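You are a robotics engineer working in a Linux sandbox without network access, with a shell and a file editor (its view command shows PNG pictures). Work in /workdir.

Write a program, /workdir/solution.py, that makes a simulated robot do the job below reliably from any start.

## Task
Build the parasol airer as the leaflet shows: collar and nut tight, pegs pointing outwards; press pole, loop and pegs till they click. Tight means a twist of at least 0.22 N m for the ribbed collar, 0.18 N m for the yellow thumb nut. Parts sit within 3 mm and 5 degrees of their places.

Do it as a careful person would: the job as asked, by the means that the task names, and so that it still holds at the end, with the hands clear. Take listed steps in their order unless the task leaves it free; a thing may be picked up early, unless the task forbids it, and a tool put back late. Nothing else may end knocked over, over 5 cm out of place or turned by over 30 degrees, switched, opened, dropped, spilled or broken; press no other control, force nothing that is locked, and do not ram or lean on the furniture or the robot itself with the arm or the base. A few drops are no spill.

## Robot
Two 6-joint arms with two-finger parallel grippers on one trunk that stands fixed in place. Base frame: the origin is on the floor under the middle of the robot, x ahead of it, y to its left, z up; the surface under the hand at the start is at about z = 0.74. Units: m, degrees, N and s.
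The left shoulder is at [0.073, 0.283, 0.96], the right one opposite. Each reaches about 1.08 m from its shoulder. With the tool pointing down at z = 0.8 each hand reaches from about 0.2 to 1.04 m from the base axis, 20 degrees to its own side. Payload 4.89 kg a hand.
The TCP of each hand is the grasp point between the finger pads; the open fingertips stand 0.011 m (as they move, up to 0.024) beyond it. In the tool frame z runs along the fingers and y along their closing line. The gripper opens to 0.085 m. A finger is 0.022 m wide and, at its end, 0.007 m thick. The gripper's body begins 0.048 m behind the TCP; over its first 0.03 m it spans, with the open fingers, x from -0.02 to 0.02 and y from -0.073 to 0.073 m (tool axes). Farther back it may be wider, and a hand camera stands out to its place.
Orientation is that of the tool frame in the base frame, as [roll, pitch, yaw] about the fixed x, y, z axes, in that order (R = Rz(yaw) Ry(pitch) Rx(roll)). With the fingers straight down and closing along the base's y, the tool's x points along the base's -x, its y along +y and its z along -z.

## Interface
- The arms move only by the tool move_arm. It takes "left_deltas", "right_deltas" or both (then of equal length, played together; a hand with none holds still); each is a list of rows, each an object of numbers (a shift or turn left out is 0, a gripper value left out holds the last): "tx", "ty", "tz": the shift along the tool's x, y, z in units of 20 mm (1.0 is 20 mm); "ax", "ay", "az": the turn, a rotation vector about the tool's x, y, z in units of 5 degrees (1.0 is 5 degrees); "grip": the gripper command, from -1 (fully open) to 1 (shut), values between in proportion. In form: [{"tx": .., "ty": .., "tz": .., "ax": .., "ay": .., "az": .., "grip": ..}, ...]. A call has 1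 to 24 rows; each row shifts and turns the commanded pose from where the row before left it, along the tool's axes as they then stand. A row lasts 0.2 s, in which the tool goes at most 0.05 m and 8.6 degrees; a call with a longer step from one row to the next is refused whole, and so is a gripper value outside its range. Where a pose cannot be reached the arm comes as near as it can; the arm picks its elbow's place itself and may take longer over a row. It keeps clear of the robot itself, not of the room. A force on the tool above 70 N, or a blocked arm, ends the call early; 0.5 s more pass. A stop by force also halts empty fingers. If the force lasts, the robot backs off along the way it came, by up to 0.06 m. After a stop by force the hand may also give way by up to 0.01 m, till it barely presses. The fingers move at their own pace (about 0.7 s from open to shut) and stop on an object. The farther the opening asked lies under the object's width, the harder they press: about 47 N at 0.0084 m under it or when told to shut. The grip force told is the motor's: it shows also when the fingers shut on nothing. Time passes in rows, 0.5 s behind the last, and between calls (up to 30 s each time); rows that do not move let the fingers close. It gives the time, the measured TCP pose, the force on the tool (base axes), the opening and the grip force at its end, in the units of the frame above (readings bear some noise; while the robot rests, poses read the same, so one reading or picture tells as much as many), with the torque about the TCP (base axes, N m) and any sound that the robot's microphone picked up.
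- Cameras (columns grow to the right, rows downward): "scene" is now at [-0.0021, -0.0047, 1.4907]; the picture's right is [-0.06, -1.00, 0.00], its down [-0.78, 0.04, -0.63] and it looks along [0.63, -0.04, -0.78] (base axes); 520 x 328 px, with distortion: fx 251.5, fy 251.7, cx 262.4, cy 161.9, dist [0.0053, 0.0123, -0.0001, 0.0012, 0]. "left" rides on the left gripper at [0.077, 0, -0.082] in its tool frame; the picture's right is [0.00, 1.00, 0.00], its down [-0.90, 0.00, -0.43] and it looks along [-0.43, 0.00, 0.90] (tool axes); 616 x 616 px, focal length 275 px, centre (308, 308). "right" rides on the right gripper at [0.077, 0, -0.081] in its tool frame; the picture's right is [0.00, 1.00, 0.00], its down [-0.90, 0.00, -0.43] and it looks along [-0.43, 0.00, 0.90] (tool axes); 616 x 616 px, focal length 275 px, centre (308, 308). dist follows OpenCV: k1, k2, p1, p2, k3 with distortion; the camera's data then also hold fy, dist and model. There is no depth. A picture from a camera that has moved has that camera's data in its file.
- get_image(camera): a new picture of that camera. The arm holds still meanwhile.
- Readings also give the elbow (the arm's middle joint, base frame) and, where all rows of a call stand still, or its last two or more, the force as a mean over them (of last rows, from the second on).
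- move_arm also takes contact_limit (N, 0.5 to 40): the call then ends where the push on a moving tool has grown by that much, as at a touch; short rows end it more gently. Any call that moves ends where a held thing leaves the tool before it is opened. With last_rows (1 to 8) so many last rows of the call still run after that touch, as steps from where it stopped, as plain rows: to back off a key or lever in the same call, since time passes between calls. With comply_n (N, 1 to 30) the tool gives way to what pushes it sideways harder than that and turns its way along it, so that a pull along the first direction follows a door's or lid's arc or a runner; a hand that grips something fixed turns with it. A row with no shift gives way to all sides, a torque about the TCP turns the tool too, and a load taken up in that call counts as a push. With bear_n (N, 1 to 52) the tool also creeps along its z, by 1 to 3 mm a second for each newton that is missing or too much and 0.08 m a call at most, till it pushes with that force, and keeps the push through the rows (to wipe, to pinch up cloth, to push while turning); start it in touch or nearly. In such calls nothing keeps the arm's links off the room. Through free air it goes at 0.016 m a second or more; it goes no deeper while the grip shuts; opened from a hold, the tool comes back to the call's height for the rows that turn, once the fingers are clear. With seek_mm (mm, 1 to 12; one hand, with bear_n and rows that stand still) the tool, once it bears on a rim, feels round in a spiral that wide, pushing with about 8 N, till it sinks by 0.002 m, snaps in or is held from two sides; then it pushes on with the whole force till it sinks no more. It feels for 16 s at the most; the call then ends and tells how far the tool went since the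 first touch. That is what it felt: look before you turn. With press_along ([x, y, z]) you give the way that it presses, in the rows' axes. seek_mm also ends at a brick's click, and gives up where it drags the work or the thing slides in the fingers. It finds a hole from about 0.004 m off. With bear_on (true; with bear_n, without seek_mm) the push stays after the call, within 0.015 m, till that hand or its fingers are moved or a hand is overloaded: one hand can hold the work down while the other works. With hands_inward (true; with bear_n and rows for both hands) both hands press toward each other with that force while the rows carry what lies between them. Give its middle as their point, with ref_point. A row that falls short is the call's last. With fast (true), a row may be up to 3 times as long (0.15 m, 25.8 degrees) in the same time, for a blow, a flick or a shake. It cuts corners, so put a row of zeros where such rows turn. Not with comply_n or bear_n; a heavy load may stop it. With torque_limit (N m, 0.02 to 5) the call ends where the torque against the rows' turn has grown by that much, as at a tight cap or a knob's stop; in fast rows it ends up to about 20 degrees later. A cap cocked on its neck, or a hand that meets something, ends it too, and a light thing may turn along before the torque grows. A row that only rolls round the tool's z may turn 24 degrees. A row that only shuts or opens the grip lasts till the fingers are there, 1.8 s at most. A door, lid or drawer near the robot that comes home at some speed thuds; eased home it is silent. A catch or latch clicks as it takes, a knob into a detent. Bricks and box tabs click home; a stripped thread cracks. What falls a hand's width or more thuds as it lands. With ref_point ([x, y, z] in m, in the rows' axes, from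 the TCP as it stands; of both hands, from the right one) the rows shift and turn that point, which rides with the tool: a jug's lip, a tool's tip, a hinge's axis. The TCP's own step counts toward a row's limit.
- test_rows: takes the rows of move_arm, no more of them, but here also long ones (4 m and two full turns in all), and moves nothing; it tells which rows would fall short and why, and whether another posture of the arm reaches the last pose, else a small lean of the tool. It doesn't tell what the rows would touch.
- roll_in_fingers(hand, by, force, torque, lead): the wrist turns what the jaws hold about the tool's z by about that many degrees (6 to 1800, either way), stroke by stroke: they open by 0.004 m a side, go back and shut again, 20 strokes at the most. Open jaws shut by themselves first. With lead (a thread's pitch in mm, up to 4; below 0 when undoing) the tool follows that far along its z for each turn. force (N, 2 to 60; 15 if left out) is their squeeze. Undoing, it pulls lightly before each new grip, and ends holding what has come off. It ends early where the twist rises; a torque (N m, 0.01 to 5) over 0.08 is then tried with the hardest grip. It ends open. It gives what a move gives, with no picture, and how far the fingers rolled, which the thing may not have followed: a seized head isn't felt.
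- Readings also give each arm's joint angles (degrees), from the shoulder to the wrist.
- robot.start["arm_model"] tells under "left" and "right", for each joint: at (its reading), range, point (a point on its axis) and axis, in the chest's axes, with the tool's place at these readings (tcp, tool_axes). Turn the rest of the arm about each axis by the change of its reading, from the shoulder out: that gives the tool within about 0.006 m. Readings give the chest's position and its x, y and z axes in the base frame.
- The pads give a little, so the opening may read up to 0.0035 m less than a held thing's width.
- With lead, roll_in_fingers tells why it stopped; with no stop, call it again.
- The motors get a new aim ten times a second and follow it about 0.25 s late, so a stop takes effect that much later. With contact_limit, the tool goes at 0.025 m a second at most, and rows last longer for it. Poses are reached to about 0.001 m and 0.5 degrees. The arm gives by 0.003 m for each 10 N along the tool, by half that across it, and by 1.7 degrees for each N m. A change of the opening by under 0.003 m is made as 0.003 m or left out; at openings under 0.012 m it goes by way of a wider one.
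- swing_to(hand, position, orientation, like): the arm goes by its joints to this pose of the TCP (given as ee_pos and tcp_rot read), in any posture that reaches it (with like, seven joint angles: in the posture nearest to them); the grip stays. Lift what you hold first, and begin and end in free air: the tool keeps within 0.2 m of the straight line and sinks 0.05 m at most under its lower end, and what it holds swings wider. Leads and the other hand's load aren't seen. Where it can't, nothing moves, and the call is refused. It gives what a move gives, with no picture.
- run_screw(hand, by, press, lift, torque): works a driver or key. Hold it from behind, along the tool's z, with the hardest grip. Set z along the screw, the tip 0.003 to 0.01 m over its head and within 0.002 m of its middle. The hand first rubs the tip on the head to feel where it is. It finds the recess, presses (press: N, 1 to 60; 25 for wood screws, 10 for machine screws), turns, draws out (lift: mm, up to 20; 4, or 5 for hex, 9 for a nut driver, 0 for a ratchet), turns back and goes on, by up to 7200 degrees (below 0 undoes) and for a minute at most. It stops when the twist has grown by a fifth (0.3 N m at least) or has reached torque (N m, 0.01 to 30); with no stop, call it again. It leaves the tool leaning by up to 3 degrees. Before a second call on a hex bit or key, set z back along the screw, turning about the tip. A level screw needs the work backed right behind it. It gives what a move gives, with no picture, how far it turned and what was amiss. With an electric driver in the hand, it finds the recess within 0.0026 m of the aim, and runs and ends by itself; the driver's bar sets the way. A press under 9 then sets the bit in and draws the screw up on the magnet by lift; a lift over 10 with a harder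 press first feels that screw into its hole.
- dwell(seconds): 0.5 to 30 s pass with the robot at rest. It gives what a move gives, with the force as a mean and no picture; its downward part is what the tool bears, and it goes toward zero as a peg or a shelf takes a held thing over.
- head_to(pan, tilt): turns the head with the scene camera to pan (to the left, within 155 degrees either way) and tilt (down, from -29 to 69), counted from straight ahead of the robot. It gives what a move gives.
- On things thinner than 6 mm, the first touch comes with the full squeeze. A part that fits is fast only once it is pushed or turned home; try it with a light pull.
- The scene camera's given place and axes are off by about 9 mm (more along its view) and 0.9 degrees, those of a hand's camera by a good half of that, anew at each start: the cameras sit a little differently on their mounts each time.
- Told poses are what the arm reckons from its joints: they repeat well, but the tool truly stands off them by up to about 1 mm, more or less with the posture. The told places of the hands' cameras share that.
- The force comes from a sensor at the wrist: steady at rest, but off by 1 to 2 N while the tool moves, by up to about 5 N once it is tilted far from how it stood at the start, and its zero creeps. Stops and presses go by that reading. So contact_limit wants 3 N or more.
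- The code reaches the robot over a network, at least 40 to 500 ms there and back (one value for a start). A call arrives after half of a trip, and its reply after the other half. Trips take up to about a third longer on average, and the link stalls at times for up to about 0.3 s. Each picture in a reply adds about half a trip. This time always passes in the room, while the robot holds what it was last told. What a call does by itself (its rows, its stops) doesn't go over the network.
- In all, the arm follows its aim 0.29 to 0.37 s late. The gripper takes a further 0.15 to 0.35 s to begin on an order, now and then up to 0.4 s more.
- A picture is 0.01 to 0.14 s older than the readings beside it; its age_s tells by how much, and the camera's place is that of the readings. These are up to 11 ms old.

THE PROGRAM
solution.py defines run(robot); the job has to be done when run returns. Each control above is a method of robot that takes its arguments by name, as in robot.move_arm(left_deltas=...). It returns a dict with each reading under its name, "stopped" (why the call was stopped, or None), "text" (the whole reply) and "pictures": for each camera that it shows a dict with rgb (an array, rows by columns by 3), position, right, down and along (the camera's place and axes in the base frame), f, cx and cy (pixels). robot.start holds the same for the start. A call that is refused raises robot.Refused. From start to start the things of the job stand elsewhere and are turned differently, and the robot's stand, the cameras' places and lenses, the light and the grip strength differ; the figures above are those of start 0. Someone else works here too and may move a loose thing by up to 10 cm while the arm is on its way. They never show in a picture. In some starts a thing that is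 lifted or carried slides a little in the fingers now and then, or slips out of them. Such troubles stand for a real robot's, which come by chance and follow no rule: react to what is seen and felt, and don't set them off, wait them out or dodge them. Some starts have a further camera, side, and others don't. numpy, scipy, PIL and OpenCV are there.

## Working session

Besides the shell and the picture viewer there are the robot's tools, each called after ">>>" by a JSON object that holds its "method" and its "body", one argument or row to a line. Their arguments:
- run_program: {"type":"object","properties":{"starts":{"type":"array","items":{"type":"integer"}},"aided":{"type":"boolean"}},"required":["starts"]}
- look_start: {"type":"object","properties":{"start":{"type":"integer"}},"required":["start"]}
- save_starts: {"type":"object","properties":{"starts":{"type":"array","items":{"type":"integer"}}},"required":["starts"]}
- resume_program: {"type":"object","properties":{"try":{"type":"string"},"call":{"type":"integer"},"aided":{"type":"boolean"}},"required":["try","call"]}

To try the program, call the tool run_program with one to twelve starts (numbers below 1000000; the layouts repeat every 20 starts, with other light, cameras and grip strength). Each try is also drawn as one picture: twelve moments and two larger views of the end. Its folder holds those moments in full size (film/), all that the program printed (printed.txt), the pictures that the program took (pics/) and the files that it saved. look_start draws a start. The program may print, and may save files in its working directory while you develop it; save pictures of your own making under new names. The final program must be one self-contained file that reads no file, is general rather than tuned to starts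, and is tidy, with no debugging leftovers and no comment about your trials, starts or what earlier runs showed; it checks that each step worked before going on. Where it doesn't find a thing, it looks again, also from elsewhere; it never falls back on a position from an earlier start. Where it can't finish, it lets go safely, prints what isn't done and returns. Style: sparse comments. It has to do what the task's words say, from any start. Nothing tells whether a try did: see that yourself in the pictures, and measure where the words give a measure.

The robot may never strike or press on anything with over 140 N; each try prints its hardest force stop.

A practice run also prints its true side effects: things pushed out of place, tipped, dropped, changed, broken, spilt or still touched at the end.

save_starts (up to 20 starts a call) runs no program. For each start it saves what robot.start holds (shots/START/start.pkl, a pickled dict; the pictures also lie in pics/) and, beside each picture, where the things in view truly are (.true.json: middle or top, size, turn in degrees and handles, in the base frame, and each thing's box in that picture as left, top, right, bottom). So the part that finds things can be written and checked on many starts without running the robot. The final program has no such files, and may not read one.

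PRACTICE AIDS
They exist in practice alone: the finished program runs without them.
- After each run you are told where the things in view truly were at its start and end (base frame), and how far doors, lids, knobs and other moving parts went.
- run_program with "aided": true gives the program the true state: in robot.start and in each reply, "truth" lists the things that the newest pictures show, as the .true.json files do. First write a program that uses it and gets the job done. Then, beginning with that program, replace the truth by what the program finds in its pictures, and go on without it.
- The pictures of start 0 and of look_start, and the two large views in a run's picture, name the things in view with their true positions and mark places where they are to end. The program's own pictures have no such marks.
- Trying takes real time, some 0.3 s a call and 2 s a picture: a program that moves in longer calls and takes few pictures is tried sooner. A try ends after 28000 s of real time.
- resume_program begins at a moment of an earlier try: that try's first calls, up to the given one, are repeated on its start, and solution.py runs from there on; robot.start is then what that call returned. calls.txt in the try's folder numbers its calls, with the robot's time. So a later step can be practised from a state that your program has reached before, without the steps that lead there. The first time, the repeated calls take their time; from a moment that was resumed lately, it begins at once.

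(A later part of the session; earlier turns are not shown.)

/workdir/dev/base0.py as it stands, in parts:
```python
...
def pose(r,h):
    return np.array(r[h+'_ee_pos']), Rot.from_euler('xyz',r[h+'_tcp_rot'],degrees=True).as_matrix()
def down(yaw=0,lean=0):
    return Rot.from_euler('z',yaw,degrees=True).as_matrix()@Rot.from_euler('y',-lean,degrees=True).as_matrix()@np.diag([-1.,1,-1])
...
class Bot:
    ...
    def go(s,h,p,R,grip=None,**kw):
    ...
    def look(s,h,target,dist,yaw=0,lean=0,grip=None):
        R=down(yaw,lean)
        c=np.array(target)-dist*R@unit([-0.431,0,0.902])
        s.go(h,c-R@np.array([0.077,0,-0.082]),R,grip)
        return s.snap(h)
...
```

>>> {"method": "run_program", "body": {
  "starts": [0]
}}

```text
start 0: the program ran to its end; ended at 14 s after 14 calls; force stops 0; side effects: none; picture: runs/003_start0/film.png
truly, at the start (base frame, m): drip dish middle [0.67, -0.335, 0.758], turned -90.0 degrees; dish gasket middle [0.535, -0.385, 0.761], turned -90.0 degrees; slotted hub middle [0.617, -0.216, 0.76], turned 10.0 degrees; airer arm middle [0.675, 0.322, 0.77], turned 0.0 degrees; airer arm middle [0.666, 0.29, 0.755], turned 88.0 degrees; airer arm middle [0.585, 0.235, 0.755], turned 93.0 degrees; airer arm middle [0.744, 0.22, 0.76], turned -1.0 degrees; airer arm middle [0.675, 0.174, 0.77], turned 0.0 degrees; airer arm middle [0.675, 0.137, 0.77], turned 0.0 degrees; clamp disc middle [0.467, -0.29, 0.761], turned -90.0 degrees; ribbed collar middle [0.54, -0.295, 0.757], turned -90.0 degrees; six-sided pole middle [0.47, -0.043, 0.769], turned 98.0 degrees; clip-on peg middle [0.465, 0.168, 0.756], turned 138.0 degrees; clip-on peg middle [0.472, 0.284, 0.756], turned -77.0 degrees; clip-on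 peg middle [0.453, 0.224, 0.756], turned 163.0 degrees; clip-on peg middle [0.527, 0.21, 0.795], turned -180.0 degrees
truly, at the end (base frame, m): slotted hub middle [0.617, -0.216, 0.76], turned 10.0 degrees; airer arm middle [0.675, 0.322, 0.77], turned 0.0 degrees; airer arm middle [0.666, 0.29, 0.755], turned 88.0 degrees; airer arm middle [0.585, 0.235, 0.755], turned 93.0 degrees; airer arm middle [0.744, 0.22, 0.76], turned -1.0 degrees; airer arm middle [0.675, 0.174, 0.77], turned 0.0 degrees; airer arm middle [0.675, 0.137, 0.77], turned 0.0 degrees; clamp disc middle [0.467, -0.29, 0.761], turned -90.0 degrees; ribbed collar middle [0.54, -0.295, 0.757], turned -90.0 degrees; six-sided pole middle [0.47, -0.043, 0.769], turned 98.0 degrees; clip-on peg middle [0.465, 0.168, 0.756], turned 138.0 degrees; clip-on peg middle [0.472, 0.284, 0.756], turned -77.0 degrees; clip-on peg middle [0.453, 0.224, 0.756], turned 163.0 degrees; clip-on peg middle [0.527, 0.21, 0.795], turned -180.0 degrees; clip-on peg middle [0.527, 0.172, 0.795], turned -180.0 degrees; clip-on peg middle [0.507, 0.099, 0.756], turned -95.0 degrees
None
go right [ 0.701 -0.05   1.034] err [0.2 0.  0.2] [ 0.08 -0.   -0.14] None [] 1.8
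taken dict_keys(['stopped', 'text', 'taken', 'pictures'])
t: 1.8
left_ee_pos: [0.5616, 0.3311, 1.0717]
left_tcp_rot: [180.0, 0.0, 180.0]
left_ft_force: [0.0, 0.0, -0.1]
left_moment: [0.0, -0.01, -0.01]
left_finger_gap: 0.0851
left_grip_force: 0.0
left_joint angles: [-5.2, 0.8, 0.0, 99.6, 100.5, 90.0, -5.2]
left_elbow: [0.0669, 0.4141, 1.3849]
right_ee_pos: [0.7017, -0.05, 1.0346]
right_tcp_rot: [179.9, 35.0, 179.8]
right_ft_force: [0.1, -0.8, -1.5]
right_moment: [0.08, -0.07, 0.01]
right_finger_gap: 0.0851
right_grip_force: 0.1
right_joint angles: [24.0, 23.9, 0.0, 91.8, 148.3, 103.5, 20.2]
right_elbow: [0.214, -0.3441, 1.3491]
right joints allow a turn about the tool's z of: [150.0, -190.0]
chest position: [-0.0, -0.0, 0.96]
chest axes: [[1.0, 0.0, 0.0], [0.0, 1.0, 0.0], [0.0, 0.0, 1.0]]
head pan, tilt: [-3.2, 51.1] dict_keys(['stopped', 'text', 't', 'left_ee_pos', 'left_tcp_rot', 'left_ft_force', 'left_moment', 'left_finger_gap', 'left_grip_force', 'left_joint angles', 'left_elbow', 'right_ee_pos', 'right_tcp_rot', 'right_ft_force', 'right_moment', 'right_finger_gap', 'right_grip_force', 'right_joint angles', 'right_elbow', "right joints allow a turn about the tool's z of", 'chest position', 'chest axes', 'head pan, tilt', 'pictures'])
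go right [ 0.819 -0.14   1.065] err [0.  0.6 0. ] [0.16 0.1  0.01] None [] 3.8
go right [ 0.779 -0.14   0.945] err [-0.1 -0.6 -0.2] [-0.41 -0.1  -0.09] None [] 5.9
go right [ 0.819 -0.05   1.065] err [-0.3  0.4 -0.2] [ 0.08 -0.   -0.04] None [] 7.9
go right [ 0.779 -0.05   0.945] err [ 0.1 -0.4  0.4] [ 0.16 -0.1   0.01] None [] 9.9
go right [0.819 0.04  1.065] err [-0.5  0.3 -0.4] [-0.08  0.2   0.34] None [] 11.9
go right [0.779 0.04  0.945] err [ 0.7 -0.3  0.4] [ 0.08  0.1  -0.14] None [] 14.0
```

```bash
cd /workdir; ls runs/003_start0 runs/003_start0/pics; cat runs/003_start0/calls.txt | cut -c1-200 | head; python3 -c "
from PIL import Image
import glob
fs=sorted(glob.glob('runs/003_start0/pics/*right.png'))
print(fs)
im=Image.open(fs[-7]).rotate(180).resize((1232,1232),Image.BICUBIC); im.save('pics/a.png')
"
```

```text
runs/003_start0:
calls.txt
film
film.png
pics
printed.txt
solution.py

runs/003_start0/pics:
000_left.json
000_left.png
000_right.json
000_right.png
000_scene.json
000_scene.png
002_right.json
002_right.png
004_right.json
004_right.png
007_right.json
007_right.png
009_right.json
009_right.png
011_right.json
011_right.png
014_right.json
014_right.png
016_right.json
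016_right.png
1 1.8 s move_arm
2 2.0 s get_image
3 3.8 s move_arm
4 4.0 s get_image
5 5.9 s move_arm
6 6.1 s get_image
7 7.9 s move_arm
8 8.1 s get_image
9 9.9 s move_arm
10 10.2 s get_image
['runs/003_start0/pics/000_right.png', 'runs/003_start0/pics/002_right.png', 'runs/003_start0/pics/004_right.png', 'runs/003_start0/pics/007_right.png', 'runs/003_start0/pics/009_right.png', 'runs/003_start0/pics/011_right.png', 'runs/003_start0/pics/014_right.png', 'runs/003_start0/pics/016_right.png']
```

View /workdir/pics/a.png

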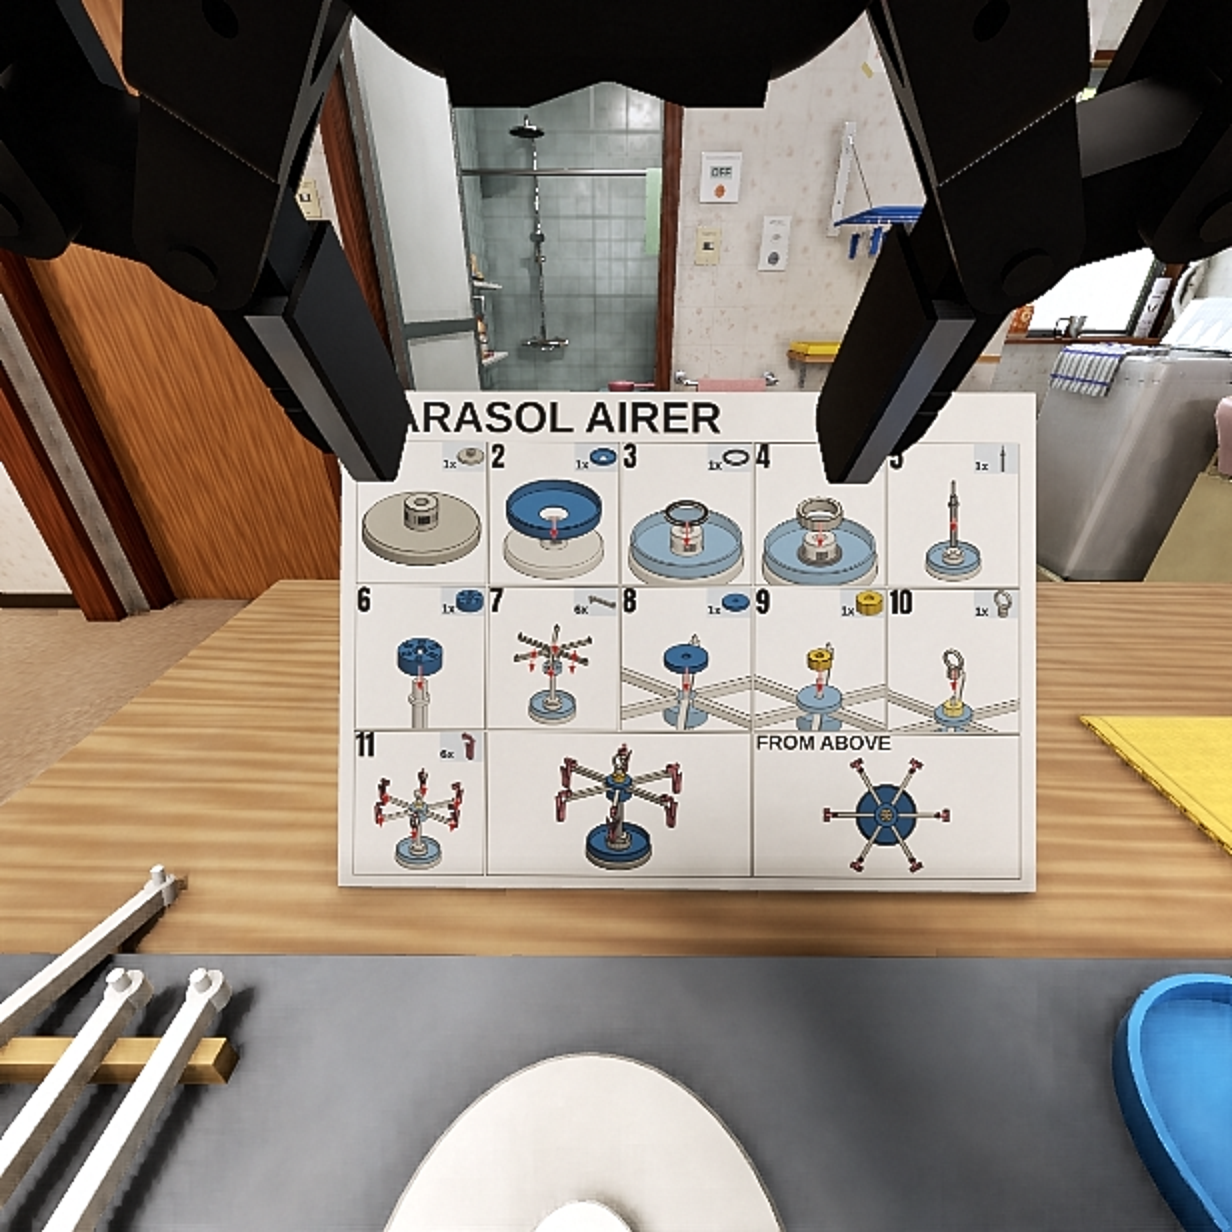

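```bash
cd /workdir; python3 -c "
from PIL import Image
import glob
fs=sorted(glob.glob('runs/003_start0/pics/*right.png'))
W=Image.new('RGB',(1500,1200))
a=Image.open('runs/003_start0/pics/011_right.png').rotate(180).crop((58,130,558,530)).resize((1500,1200),Image.BICUBIC); a.save('pics/a.png')
"
```

```text
(no output)
```

View /workdir/pics/a.png

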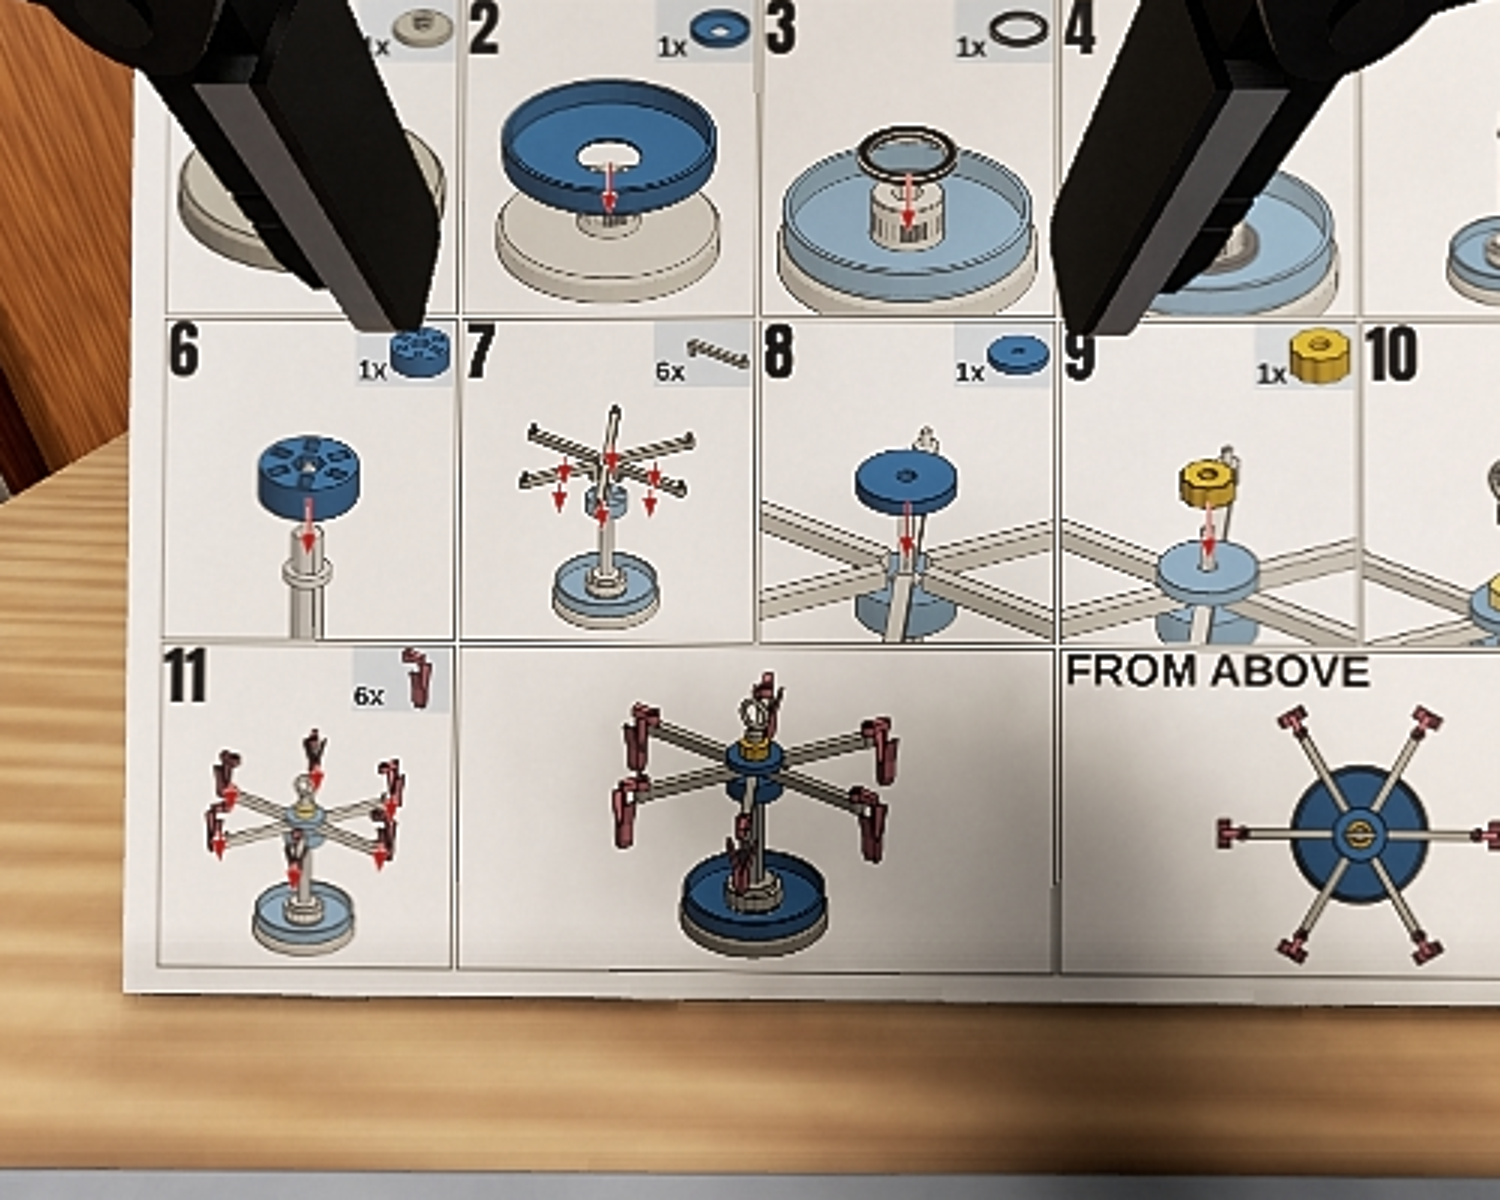

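```bash
cd /workdir; cat dev/base0.py > solution.py; cat >> solution.py <<'EOF'
def run(robot):
    b=Bot(robot)
    P=[]
    def L(h,t,d,yaw=0,lean=0):
        r=b.look(h,t,d,yaw,lean); P.append((h,t,r['pictures'][h],pose(b.r,h),r.get('truth')))
    L('right',[0.62,-0.02,0.78],0.20,0,-25)
    L('right',[0.62,-0.02,0.78],0.20,0,20)
    L('right',[0.47,-0.05,0.76],0.18,0,-25)
    L('right',[0.47,-0.10,0.76],0.18,0,10)
    L('right',[0.53,-0.2,0.75],0.17,0,-25)
    L('right',[0.53,-0.2,0.75],0.17,0,15)
    L('right',[0.48,-0.35,0.75],0.17,0,-25)
    L('right',[0.48,-0.35,0.75],0.17,0,15)
    L('right',[0.65,-0.28,0.75],0.19,0,-25)
    L('right',[0.65,-0.28,0.75],0.19,0,15)
    b.go('right',[0.6,-0.35,1.0],down())
    L('left',[0.6,0.23,0.76],0.25,0,-25)
    L('left',[0.46,0.2,0.75],0.20,0,-25)
    L('left',[0.67,0.23,0.76],0.19,0,-25)
    L('left',[0.67,0.23,0.76],0.22,-90,-25)
    L('left',[0.67,0.15,0.77],0.20,90,20)
    L('left',[0.54,0.17,0.79],0.20,90,25)
    L('left',[0.54,0.20,0.79],0.20,0,25)
    L('left',[0.47,0.20,0.76],0.22,-45,0)
    pickle.dump(P,open('close.pkl','wb'))
    for t in P[-1][4]['things'] if isinstance(P[-1][4],dict) else P[-1][4]: print(t)
EOF
```

```text
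(no output)
```

>>> {"method": "run_program", "body": {
  "starts": [0],
  "aided": true
}}

```text
start 0: the program ran to its end; ended at 49 s after 37 calls; force stops 0; side effects: none; picture: runs/004_start0/film.png
truly, at the start (base frame, m): drip dish middle [0.67, -0.335, 0.758], turned -90.0 degrees; dish gasket middle [0.535, -0.385, 0.761], turned -90.0 degrees; slotted hub middle [0.617, -0.216, 0.76], turned 10.0 degrees; airer arm middle [0.675, 0.322, 0.77], turned 0.0 degrees; airer arm middle [0.666, 0.29, 0.755], turned 88.0 degrees; airer arm middle [0.585, 0.235, 0.755], turned 93.0 degrees; airer arm middle [0.744, 0.22, 0.76], turned -1.0 degrees; airer arm middle [0.675, 0.174, 0.77], turned 0.0 degrees; airer arm middle [0.675, 0.137, 0.77], turned 0.0 degrees; clamp disc middle [0.467, -0.29, 0.761], turned -90.0 degrees; ribbed collar middle [0.54, -0.295, 0.757], turned -90.0 degrees; six-sided pole middle [0.47, -0.043, 0.769], turned 98.0 degrees; clip-on peg middle [0.465, 0.168, 0.756], turned 138.0 degrees; clip-on peg middle [0.472, 0.284, 0.756], turned -77.0 degrees; clip-on peg middle [0.453, 0.224, 0.756], turned 163.0 degrees; clip-on peg middle [0.527, 0.21, 0.795], turned -180.0 degrees
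truly, at the end (base frame, m): drip dish middle [0.687, -0.331, 0.758], turned -97.0 degrees; dish gasket middle [0.546, -0.364, 0.761], turned -97.0 degrees; slotted hub middle [0.649, -0.206, 0.76], turned 3.0 degrees; airer arm middle [0.774, 0.32, 0.77], turned -7.0 degrees; airer arm middle [0.76, 0.29, 0.755], turned 81.0 degrees; airer arm middle [0.673, 0.245, 0.755], turned 86.0 degrees; airer arm middle [0.836, 0.213, 0.759], turned -2.0 degrees; airer arm middle [0.756, 0.174, 0.77], turned -7.0 degrees; airer arm middle [0.751, 0.137, 0.77], turned -7.0 degrees; clamp disc middle [0.491, -0.261, 0.761], turned -97.0 degrees; ribbed collar middle [0.563, -0.275, 0.757], turned -97.0 degrees; six-sided pole middle [0.525, -0.016, 0.769], turned 90.0 degrees; clip-on peg middle [0.546, 0.194, 0.756], turned 130.0 degrees; clip-on peg middle [0.567, 0.308, 0.756], turned -84.0 degrees; clip-on peg middle [0.541, 0.251, 0.756], turned 155.0 degrees; clip-on peg middle [0.612, 0.228, 0.795], turned 173.0 degrees
0.54  0.12  0.875] err [127.9  20.8  -9.8] [ -3.49 -31.3   66.18] None [] 42.0
go left [0.49  0.2   0.875] err [176.8 -59.6  -9.8] [-32.45 -25.7  153.08] None [] 43.4
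go left [0.457 0.213 0.877] err [0.2 0.9 0.6] [ 0.14  0.14 -0.3 ] None [] 48.6
{'name': 'drip dish', 'centre': [0.687, -0.331, 0.758], 'size': [0.144, 0.143, 0.019], 'yaw': -97.0, 'tilt': 0, 'foot_top_z': [0.749, 0.768]}
{'name': 'dish gasket', 'centre': [0.546, -0.364, 0.761], 'size': [0.058, 0.057, 0.005], 'yaw': -97.0, 'tilt': 0, 'foot_top_z': [0.759, 0.764]}
{'name': 'slotted hub', 'centre': [0.649, -0.206, 0.76], 'size': [0.058, 0.058, 0.022], 'yaw': 3.0, 'tilt': 0, 'foot_top_z': [0.749, 0.771]}
{'name': 'airer arm', 'centre': [0.774, 0.32, 0.77], 'size': [0.12, 0.014, 0.04], 'yaw': -7.0, 'tilt': 0, 'foot_top_z': [0.75, 0.79]}
{'name': 'airer arm', 'centre': [0.76, 0.29, 0.755], 'size': [0.12, 0.014, 0.04], 'yaw': 81.0, 'tilt': 90, 'foot_top_z': [0.747, 0.763]}
{'name': 'airer arm', 'centre': [0.673, 0.245, 0.755], 'size': [0.12, 0.014, 0.04], 'yaw': 86.0, 'tilt': 90, 'foot_top_z': [0.747, 0.763]}
{'name': 'airer arm', 'centre': [0.836, 0.213, 0.759], 'size': [0.12, 0.014, 0.04], 'yaw': -2.0, 'tilt': 17, 'foot_top_z': [0.723, 0.795]}
{'name': 'airer arm', 'centre': [0.756, 0.174, 0.77], 'size': [0.12, 0.014, 0.04], 'yaw': -7.0, 'tilt': 0, 'foot_top_z': [0.75, 0.79]}
{'name': 'airer arm', 'centre': [0.751, 0.137, 0.77], 'size': [0.12, 0.014, 0.04], 'yaw': -7.0, 'tilt': 0, 'foot_top_z': [0.75, 0.79]}
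{'name': 'clamp disc', 'centre': [0.491, -0.261, 0.761], 'size': [0.058, 0.057, 0.009], 'yaw': -97.0, 'tilt': 0, 'foot_top_z': [0.757, 0.766]}
{'name': 'ribbed collar', 'centre': [0.563, -0.275, 0.757], 'size': [0.059, 0.058, 0.016], 'yaw': -97.0, 'tilt': 0, 'foot_top_z': [0.749, 0.765]}
{'name': 'six-sided pole', 'centre': [0.525, -0.016, 0.769], 'size': [0.027, 0.027, 0.206], 'yaw': 90.0, 'tilt': 90, 'foot_top_z': [0.755, 0.782]}
{'name': 'clip-on peg', 'centre': [0.546, 0.194, 0.756], 'size': [0.033, 0.022, 0.076], 'yaw': 130.0, 'tilt': 81, 'foot_top_z': [0.74, 0.773]}
{'name': 'clip-on peg', 'centre': [0.567, 0.308, 0.756], 'size': [0.033, 0.022, 0.076], 'yaw': -84.0, 'tilt': 81, 'foot_top_z': [0.74, 0.773]}
{'name': 'clip-on peg', 'centre': [0.541, 0.251, 0.756], 'size': [0.033, 0.022, 0.076], 'yaw': 155.0, 'tilt': 81, 'foot_top_z': [0.74, 0.773]}
{'name': 'clip-on peg', 'centre': [0.612, 0.228, 0.795], 'size': [0.033, 0.022, 0.076], 'yaw': 173.0, 'tilt': 2, 'foot_top_z': [0.756, 0.833]}
```

```bash
cd /workdir; head -22 runs/004_start0/printed.txt; ls runs/004_start0; python3 -c "
import pickle
P=pickle.load(open('runs/004_start0/close.pkl','rb'))
for h,t,p,ps,tr in P:
    print(h,t,[(x['name'][:8],x['centre'],x['yaw']) for x in tr[:1]],len(tr))
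"
```

```text
go right [ 0.653 -0.02   0.873] err [ 0.6  0.2 -0.2] [-0.09  0.1   0.14] None [] 2.2
go right [ 0.578 -0.02   0.869] err [-0.3 -0.4  0.4] [ 0.09 -0.1  -0.07] None [] 4.6
go right [ 0.503 -0.05   0.833] err [ 0.2  0.7 -0.3] [ 0.18 -0.2   0.02] None [] 7.0
go right [ 0.455 -0.1    0.839] err [-0.6  0.1  0.8] [-0.3   0.1  -0.05] None [] 9.2
go right [ 0.564 -0.2    0.813] err [-0.1 -0.1 -0.8] [0.18 0.1  0.12] None [] 11.5
go right [ 0.515 -0.2    0.82 ] err [-0.   0.4  0.1] [-0.1  -0.    0.07] None [] 14.1
go right [ 0.514 -0.35   0.813] err [-0.6 -0.7  0.1] [ 0.09 -0.   -0.34] None [] 16.6
go right [ 0.465 -0.35   0.82 ] err [ 0.4 -0.1 -0. ] [-0.19 -0.    0.05] None [] 19.1
go right [ 0.683 -0.28   0.833] err [-0.4  1.3 -0. ] [0.09 0.2  0.16] None [] 21.6
go right [ 0.622 -0.28   0.835] err [ 0.4 -0.5 -0. ] [ 0.  -0.2  0.1] None [] 24.0
go right [ 0.6  -0.35  1.  ] err [-0.3 -0.1 -0.2] [ 0.2 -0.  -0.2] None [] 26.2
go left [0.633 0.23  0.903] err [ 0.   0.  -0.4] [ 0.09  0.3  -0.04] None [] 28.4
go left [0.493 0.2   0.843] err [-0.2  0.4 -0.6] [-0.  -0.3 -0.1] None [] 30.4
go left [0.703 0.23  0.843] err [ 0.3  0.8 -0.4] [-0.09  0.1   0.24] None [] 32.9
go left [0.67  0.197 0.873] err [ 0.  -0.1 -0.2] [0.   0.27 0.03] None [] 36.5
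go left [0.67  0.108 0.859] err [-0.5 34.9  5.9] [  0.38 -28.33  67.59] None [] 40.5
go left [0.54  0.12  0.875] err [127.9  20.8  -9.8] [ -3.49 -31.3   66.18] None [] 42.0
go left [0.49  0.2   0.875] err [176.8 -59.6  -9.8] [-32.45 -25.7  153.08] None [] 43.4
go left [0.457 0.213 0.877] err [0.2 0.9 0.6] [ 0.14  0.14 -0.3 ] None [] 48.6
{'name': 'drip dish', 'centre': [0.687, -0.331, 0.758], 'size': [0.144, 0.143, 0.019], 'yaw': -97.0, 'tilt': 0, 'foot_top_z': [0.749, 0.768]}
{'name': 'dish gasket', 'centre': [0.546, -0.364, 0.761], 'size': [0.058, 0.057, 0.005], 'yaw': -97.0, 'tilt': 0, 'foot_top_z': [0.759, 0.764]}
{'name': 'slotted hub', 'centre': [0.649, -0.206, 0.76], 'size': [0.058, 0.058, 0.022], 'yaw': 3.0, 'tilt': 0, 'foot_top_z': [0.749, 0.771]}
calls.txt
close.pkl
film
film.png
pics
printed.txt
solution.py
right [0.62, -0.02, 0.78] [('drip dis', [0.67, -0.335, 0.758], -90.0)] 16
right [0.62, -0.02, 0.78] [('drip dis', [0.67, -0.335, 0.758], -90.0)] 16
right [0.47, -0.05, 0.76] [('drip dis', [0.67, -0.335, 0.758], -90.0)] 16
right [0.47, -0.1, 0.76] [('drip dis', [0.67, -0.335, 0.758], -90.0)] 16
right [0.53, -0.2, 0.75] [('drip dis', [0.67, -0.335, 0.758], -90.0)] 16
right [0.53, -0.2, 0.75] [('drip dis', [0.67, -0.335, 0.758], -90.0)] 16
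right [0.48, -0.35, 0.75] [('drip dis', [0.67, -0.335, 0.758], -90.0)] 16
right [0.48, -0.35, 0.75] [('drip dis', [0.67, -0.335, 0.758], -90.0)] 16
right [0.65, -0.28, 0.75] [('drip dis', [0.67, -0.335, 0.758], -90.0)] 16
right [0.65, -0.28, 0.75] [('drip dis', [0.67, -0.335, 0.758], -90.0)] 16
left [0.6, 0.23, 0.76] [('drip dis', [0.67, -0.335, 0.758], -90.0)] 16
left [0.46, 0.2, 0.75] [('drip dis', [0.67, -0.335, 0.758], -90.0)] 16
left [0.67, 0.23, 0.76] [('drip dis', [0.687, -0.331, 0.758], -97.0)] 16
left [0.67, 0.23, 0.76] [('drip dis', [0.687, -0.331, 0.758], -97.0)] 16
left [0.67, 0.15, 0.77] [('drip dis', [0.687, -0.331, 0.758], -97.0)] 16
left [0.54, 0.17, 0.79] [('drip dis', [0.687, -0.331, 0.758], -97.0)] 16
left [0.54, 0.2, 0.79] [('drip dis', [0.687, -0.331, 0.758], -97.0)] 16
left [0.47, 0.2, 0.76] [('drip dis', [0.687, -0.331, 0.758], -97.0)] 16
```

View /workdir/runs/004_start0/film.png

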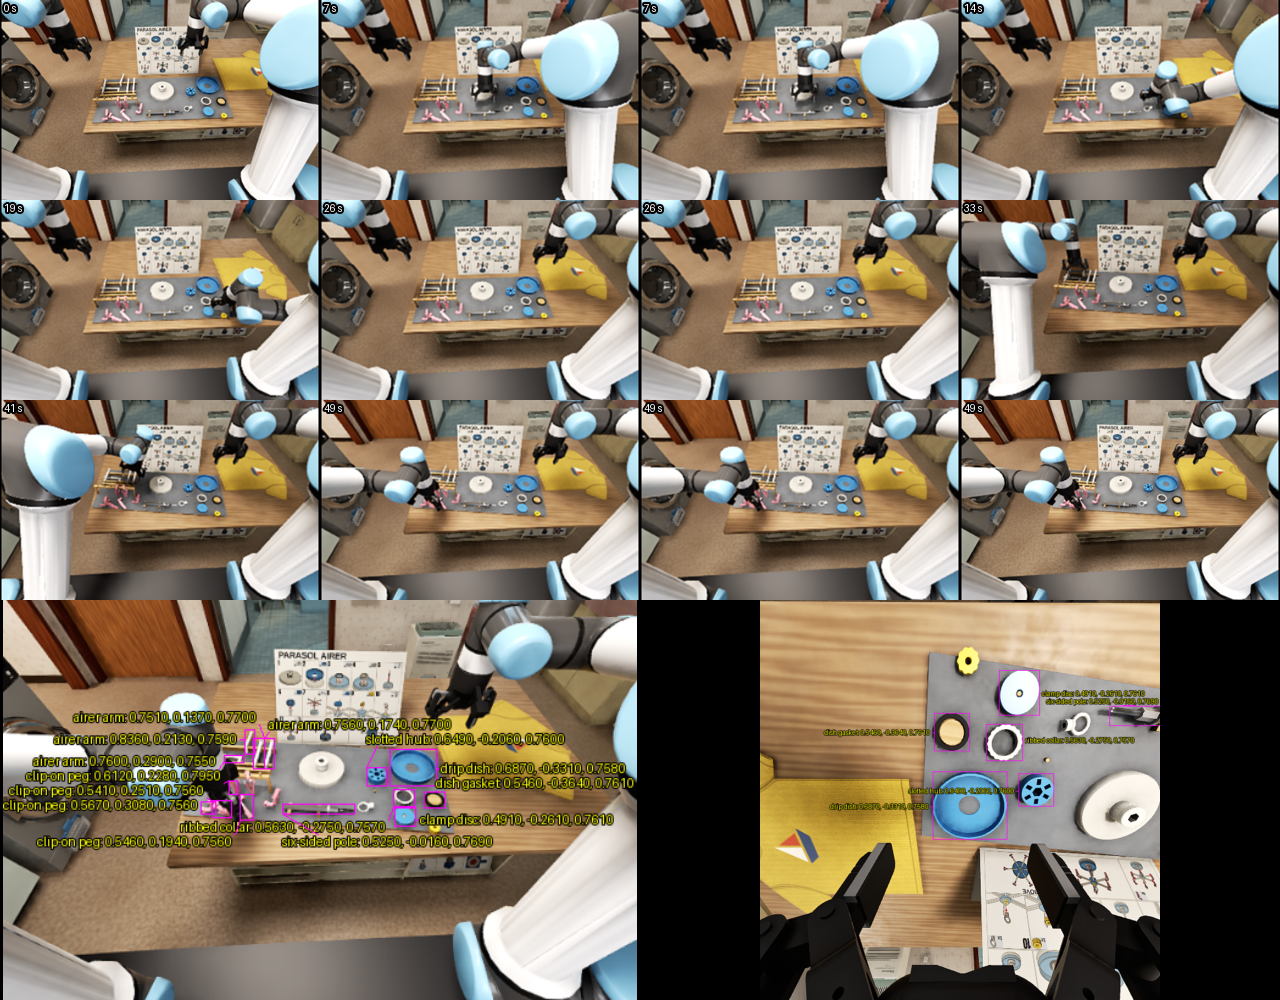

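```bash
cd /workdir; ls runs/004_start0/film; python3 -c "
from PIL import Image
import glob
fs=sorted(glob.glob('runs/004_start0/film/*'))
a=Image.open(fs[6]);b=Image.open(fs[7]);print(a.size)
W=Image.new('RGB',(a.size[0]*2,a.size[1]));W.paste(a,(0,0));W.paste(b,(a.size[0],0));W=W.resize((1600,int(1600*W.size[1]/W.size[0])));W.save('pics/a.png')
"
```

```text
00_0s.png
01_7s.png
02_7s.png
03_14s.png
04_19s.png
05_26s.png
06_26s.png
07_33s.png
08_41s.png
09_49s.png
10_49s.png
11_49s.png
(640, 400)
```

View /workdir/pics/a.png

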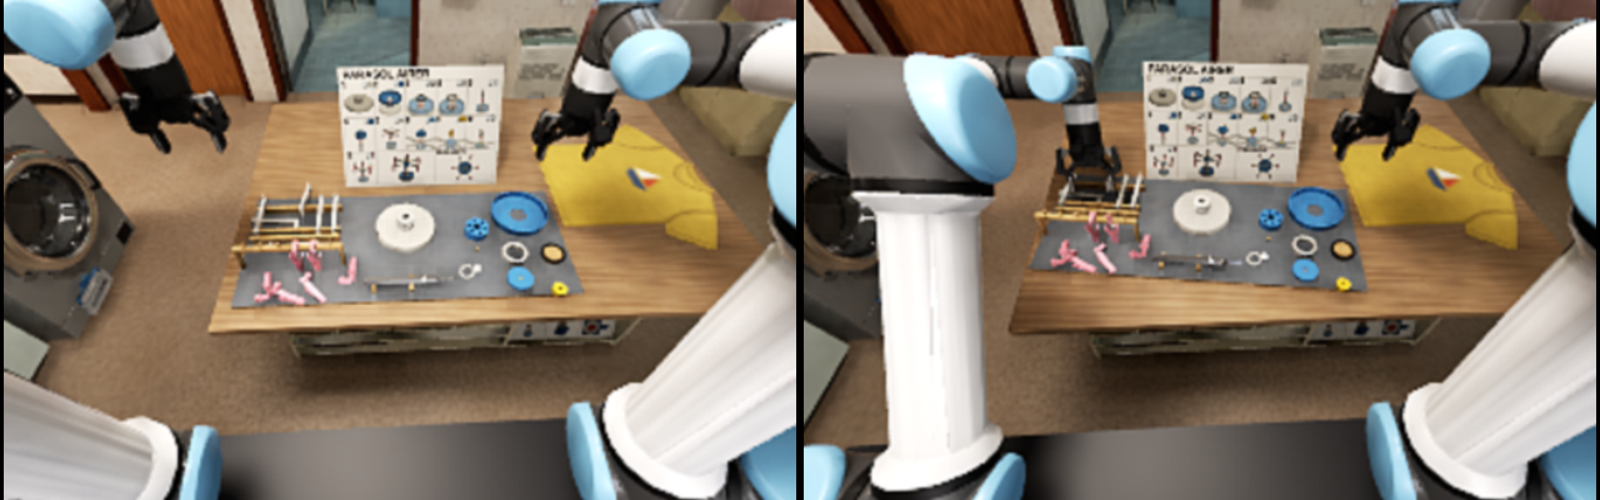

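```bash
cd /workdir; cat > dev/mont.py <<'EOF'
from PIL import Image
import numpy as np
def mont(ims,cols,path='/workdir/pics/a.png',scale=1.0):
    ims=[Image.fromarray(i) if isinstance(i,np.ndarray) else i for i in ims]
    w=int(max(i.size[0] for i in ims)*scale);h=int(max(i.size[1] for i in ims)*scale)
    rows=(len(ims)+cols-1)//cols
    W=Image.new('RGB',(w*cols,h*rows))
    for k,i in enumerate(ims):
        W.paste(i.resize((int(i.size[0]*scale),int(i.size[1]*scale)),Image.BICUBIC),((k%cols)*w,(k//cols)*h))
    W.save(path)
EOF
python3 -c "
import pickle,sys
sys.path.insert(0,'dev')
from mont import *
P=pickle.load(open('runs/004_start0/close.pkl','rb'))
mont([P[i][2]['rgb'][::-1,::-1][150:550].copy() for i in range(10)],3)
mont([P[i][2]['rgb'][::-1,::-1][100:600].copy() for i in (10,11,12,13,14,17)],3,'pics/b.png')
"
```

```text
(no output)
```

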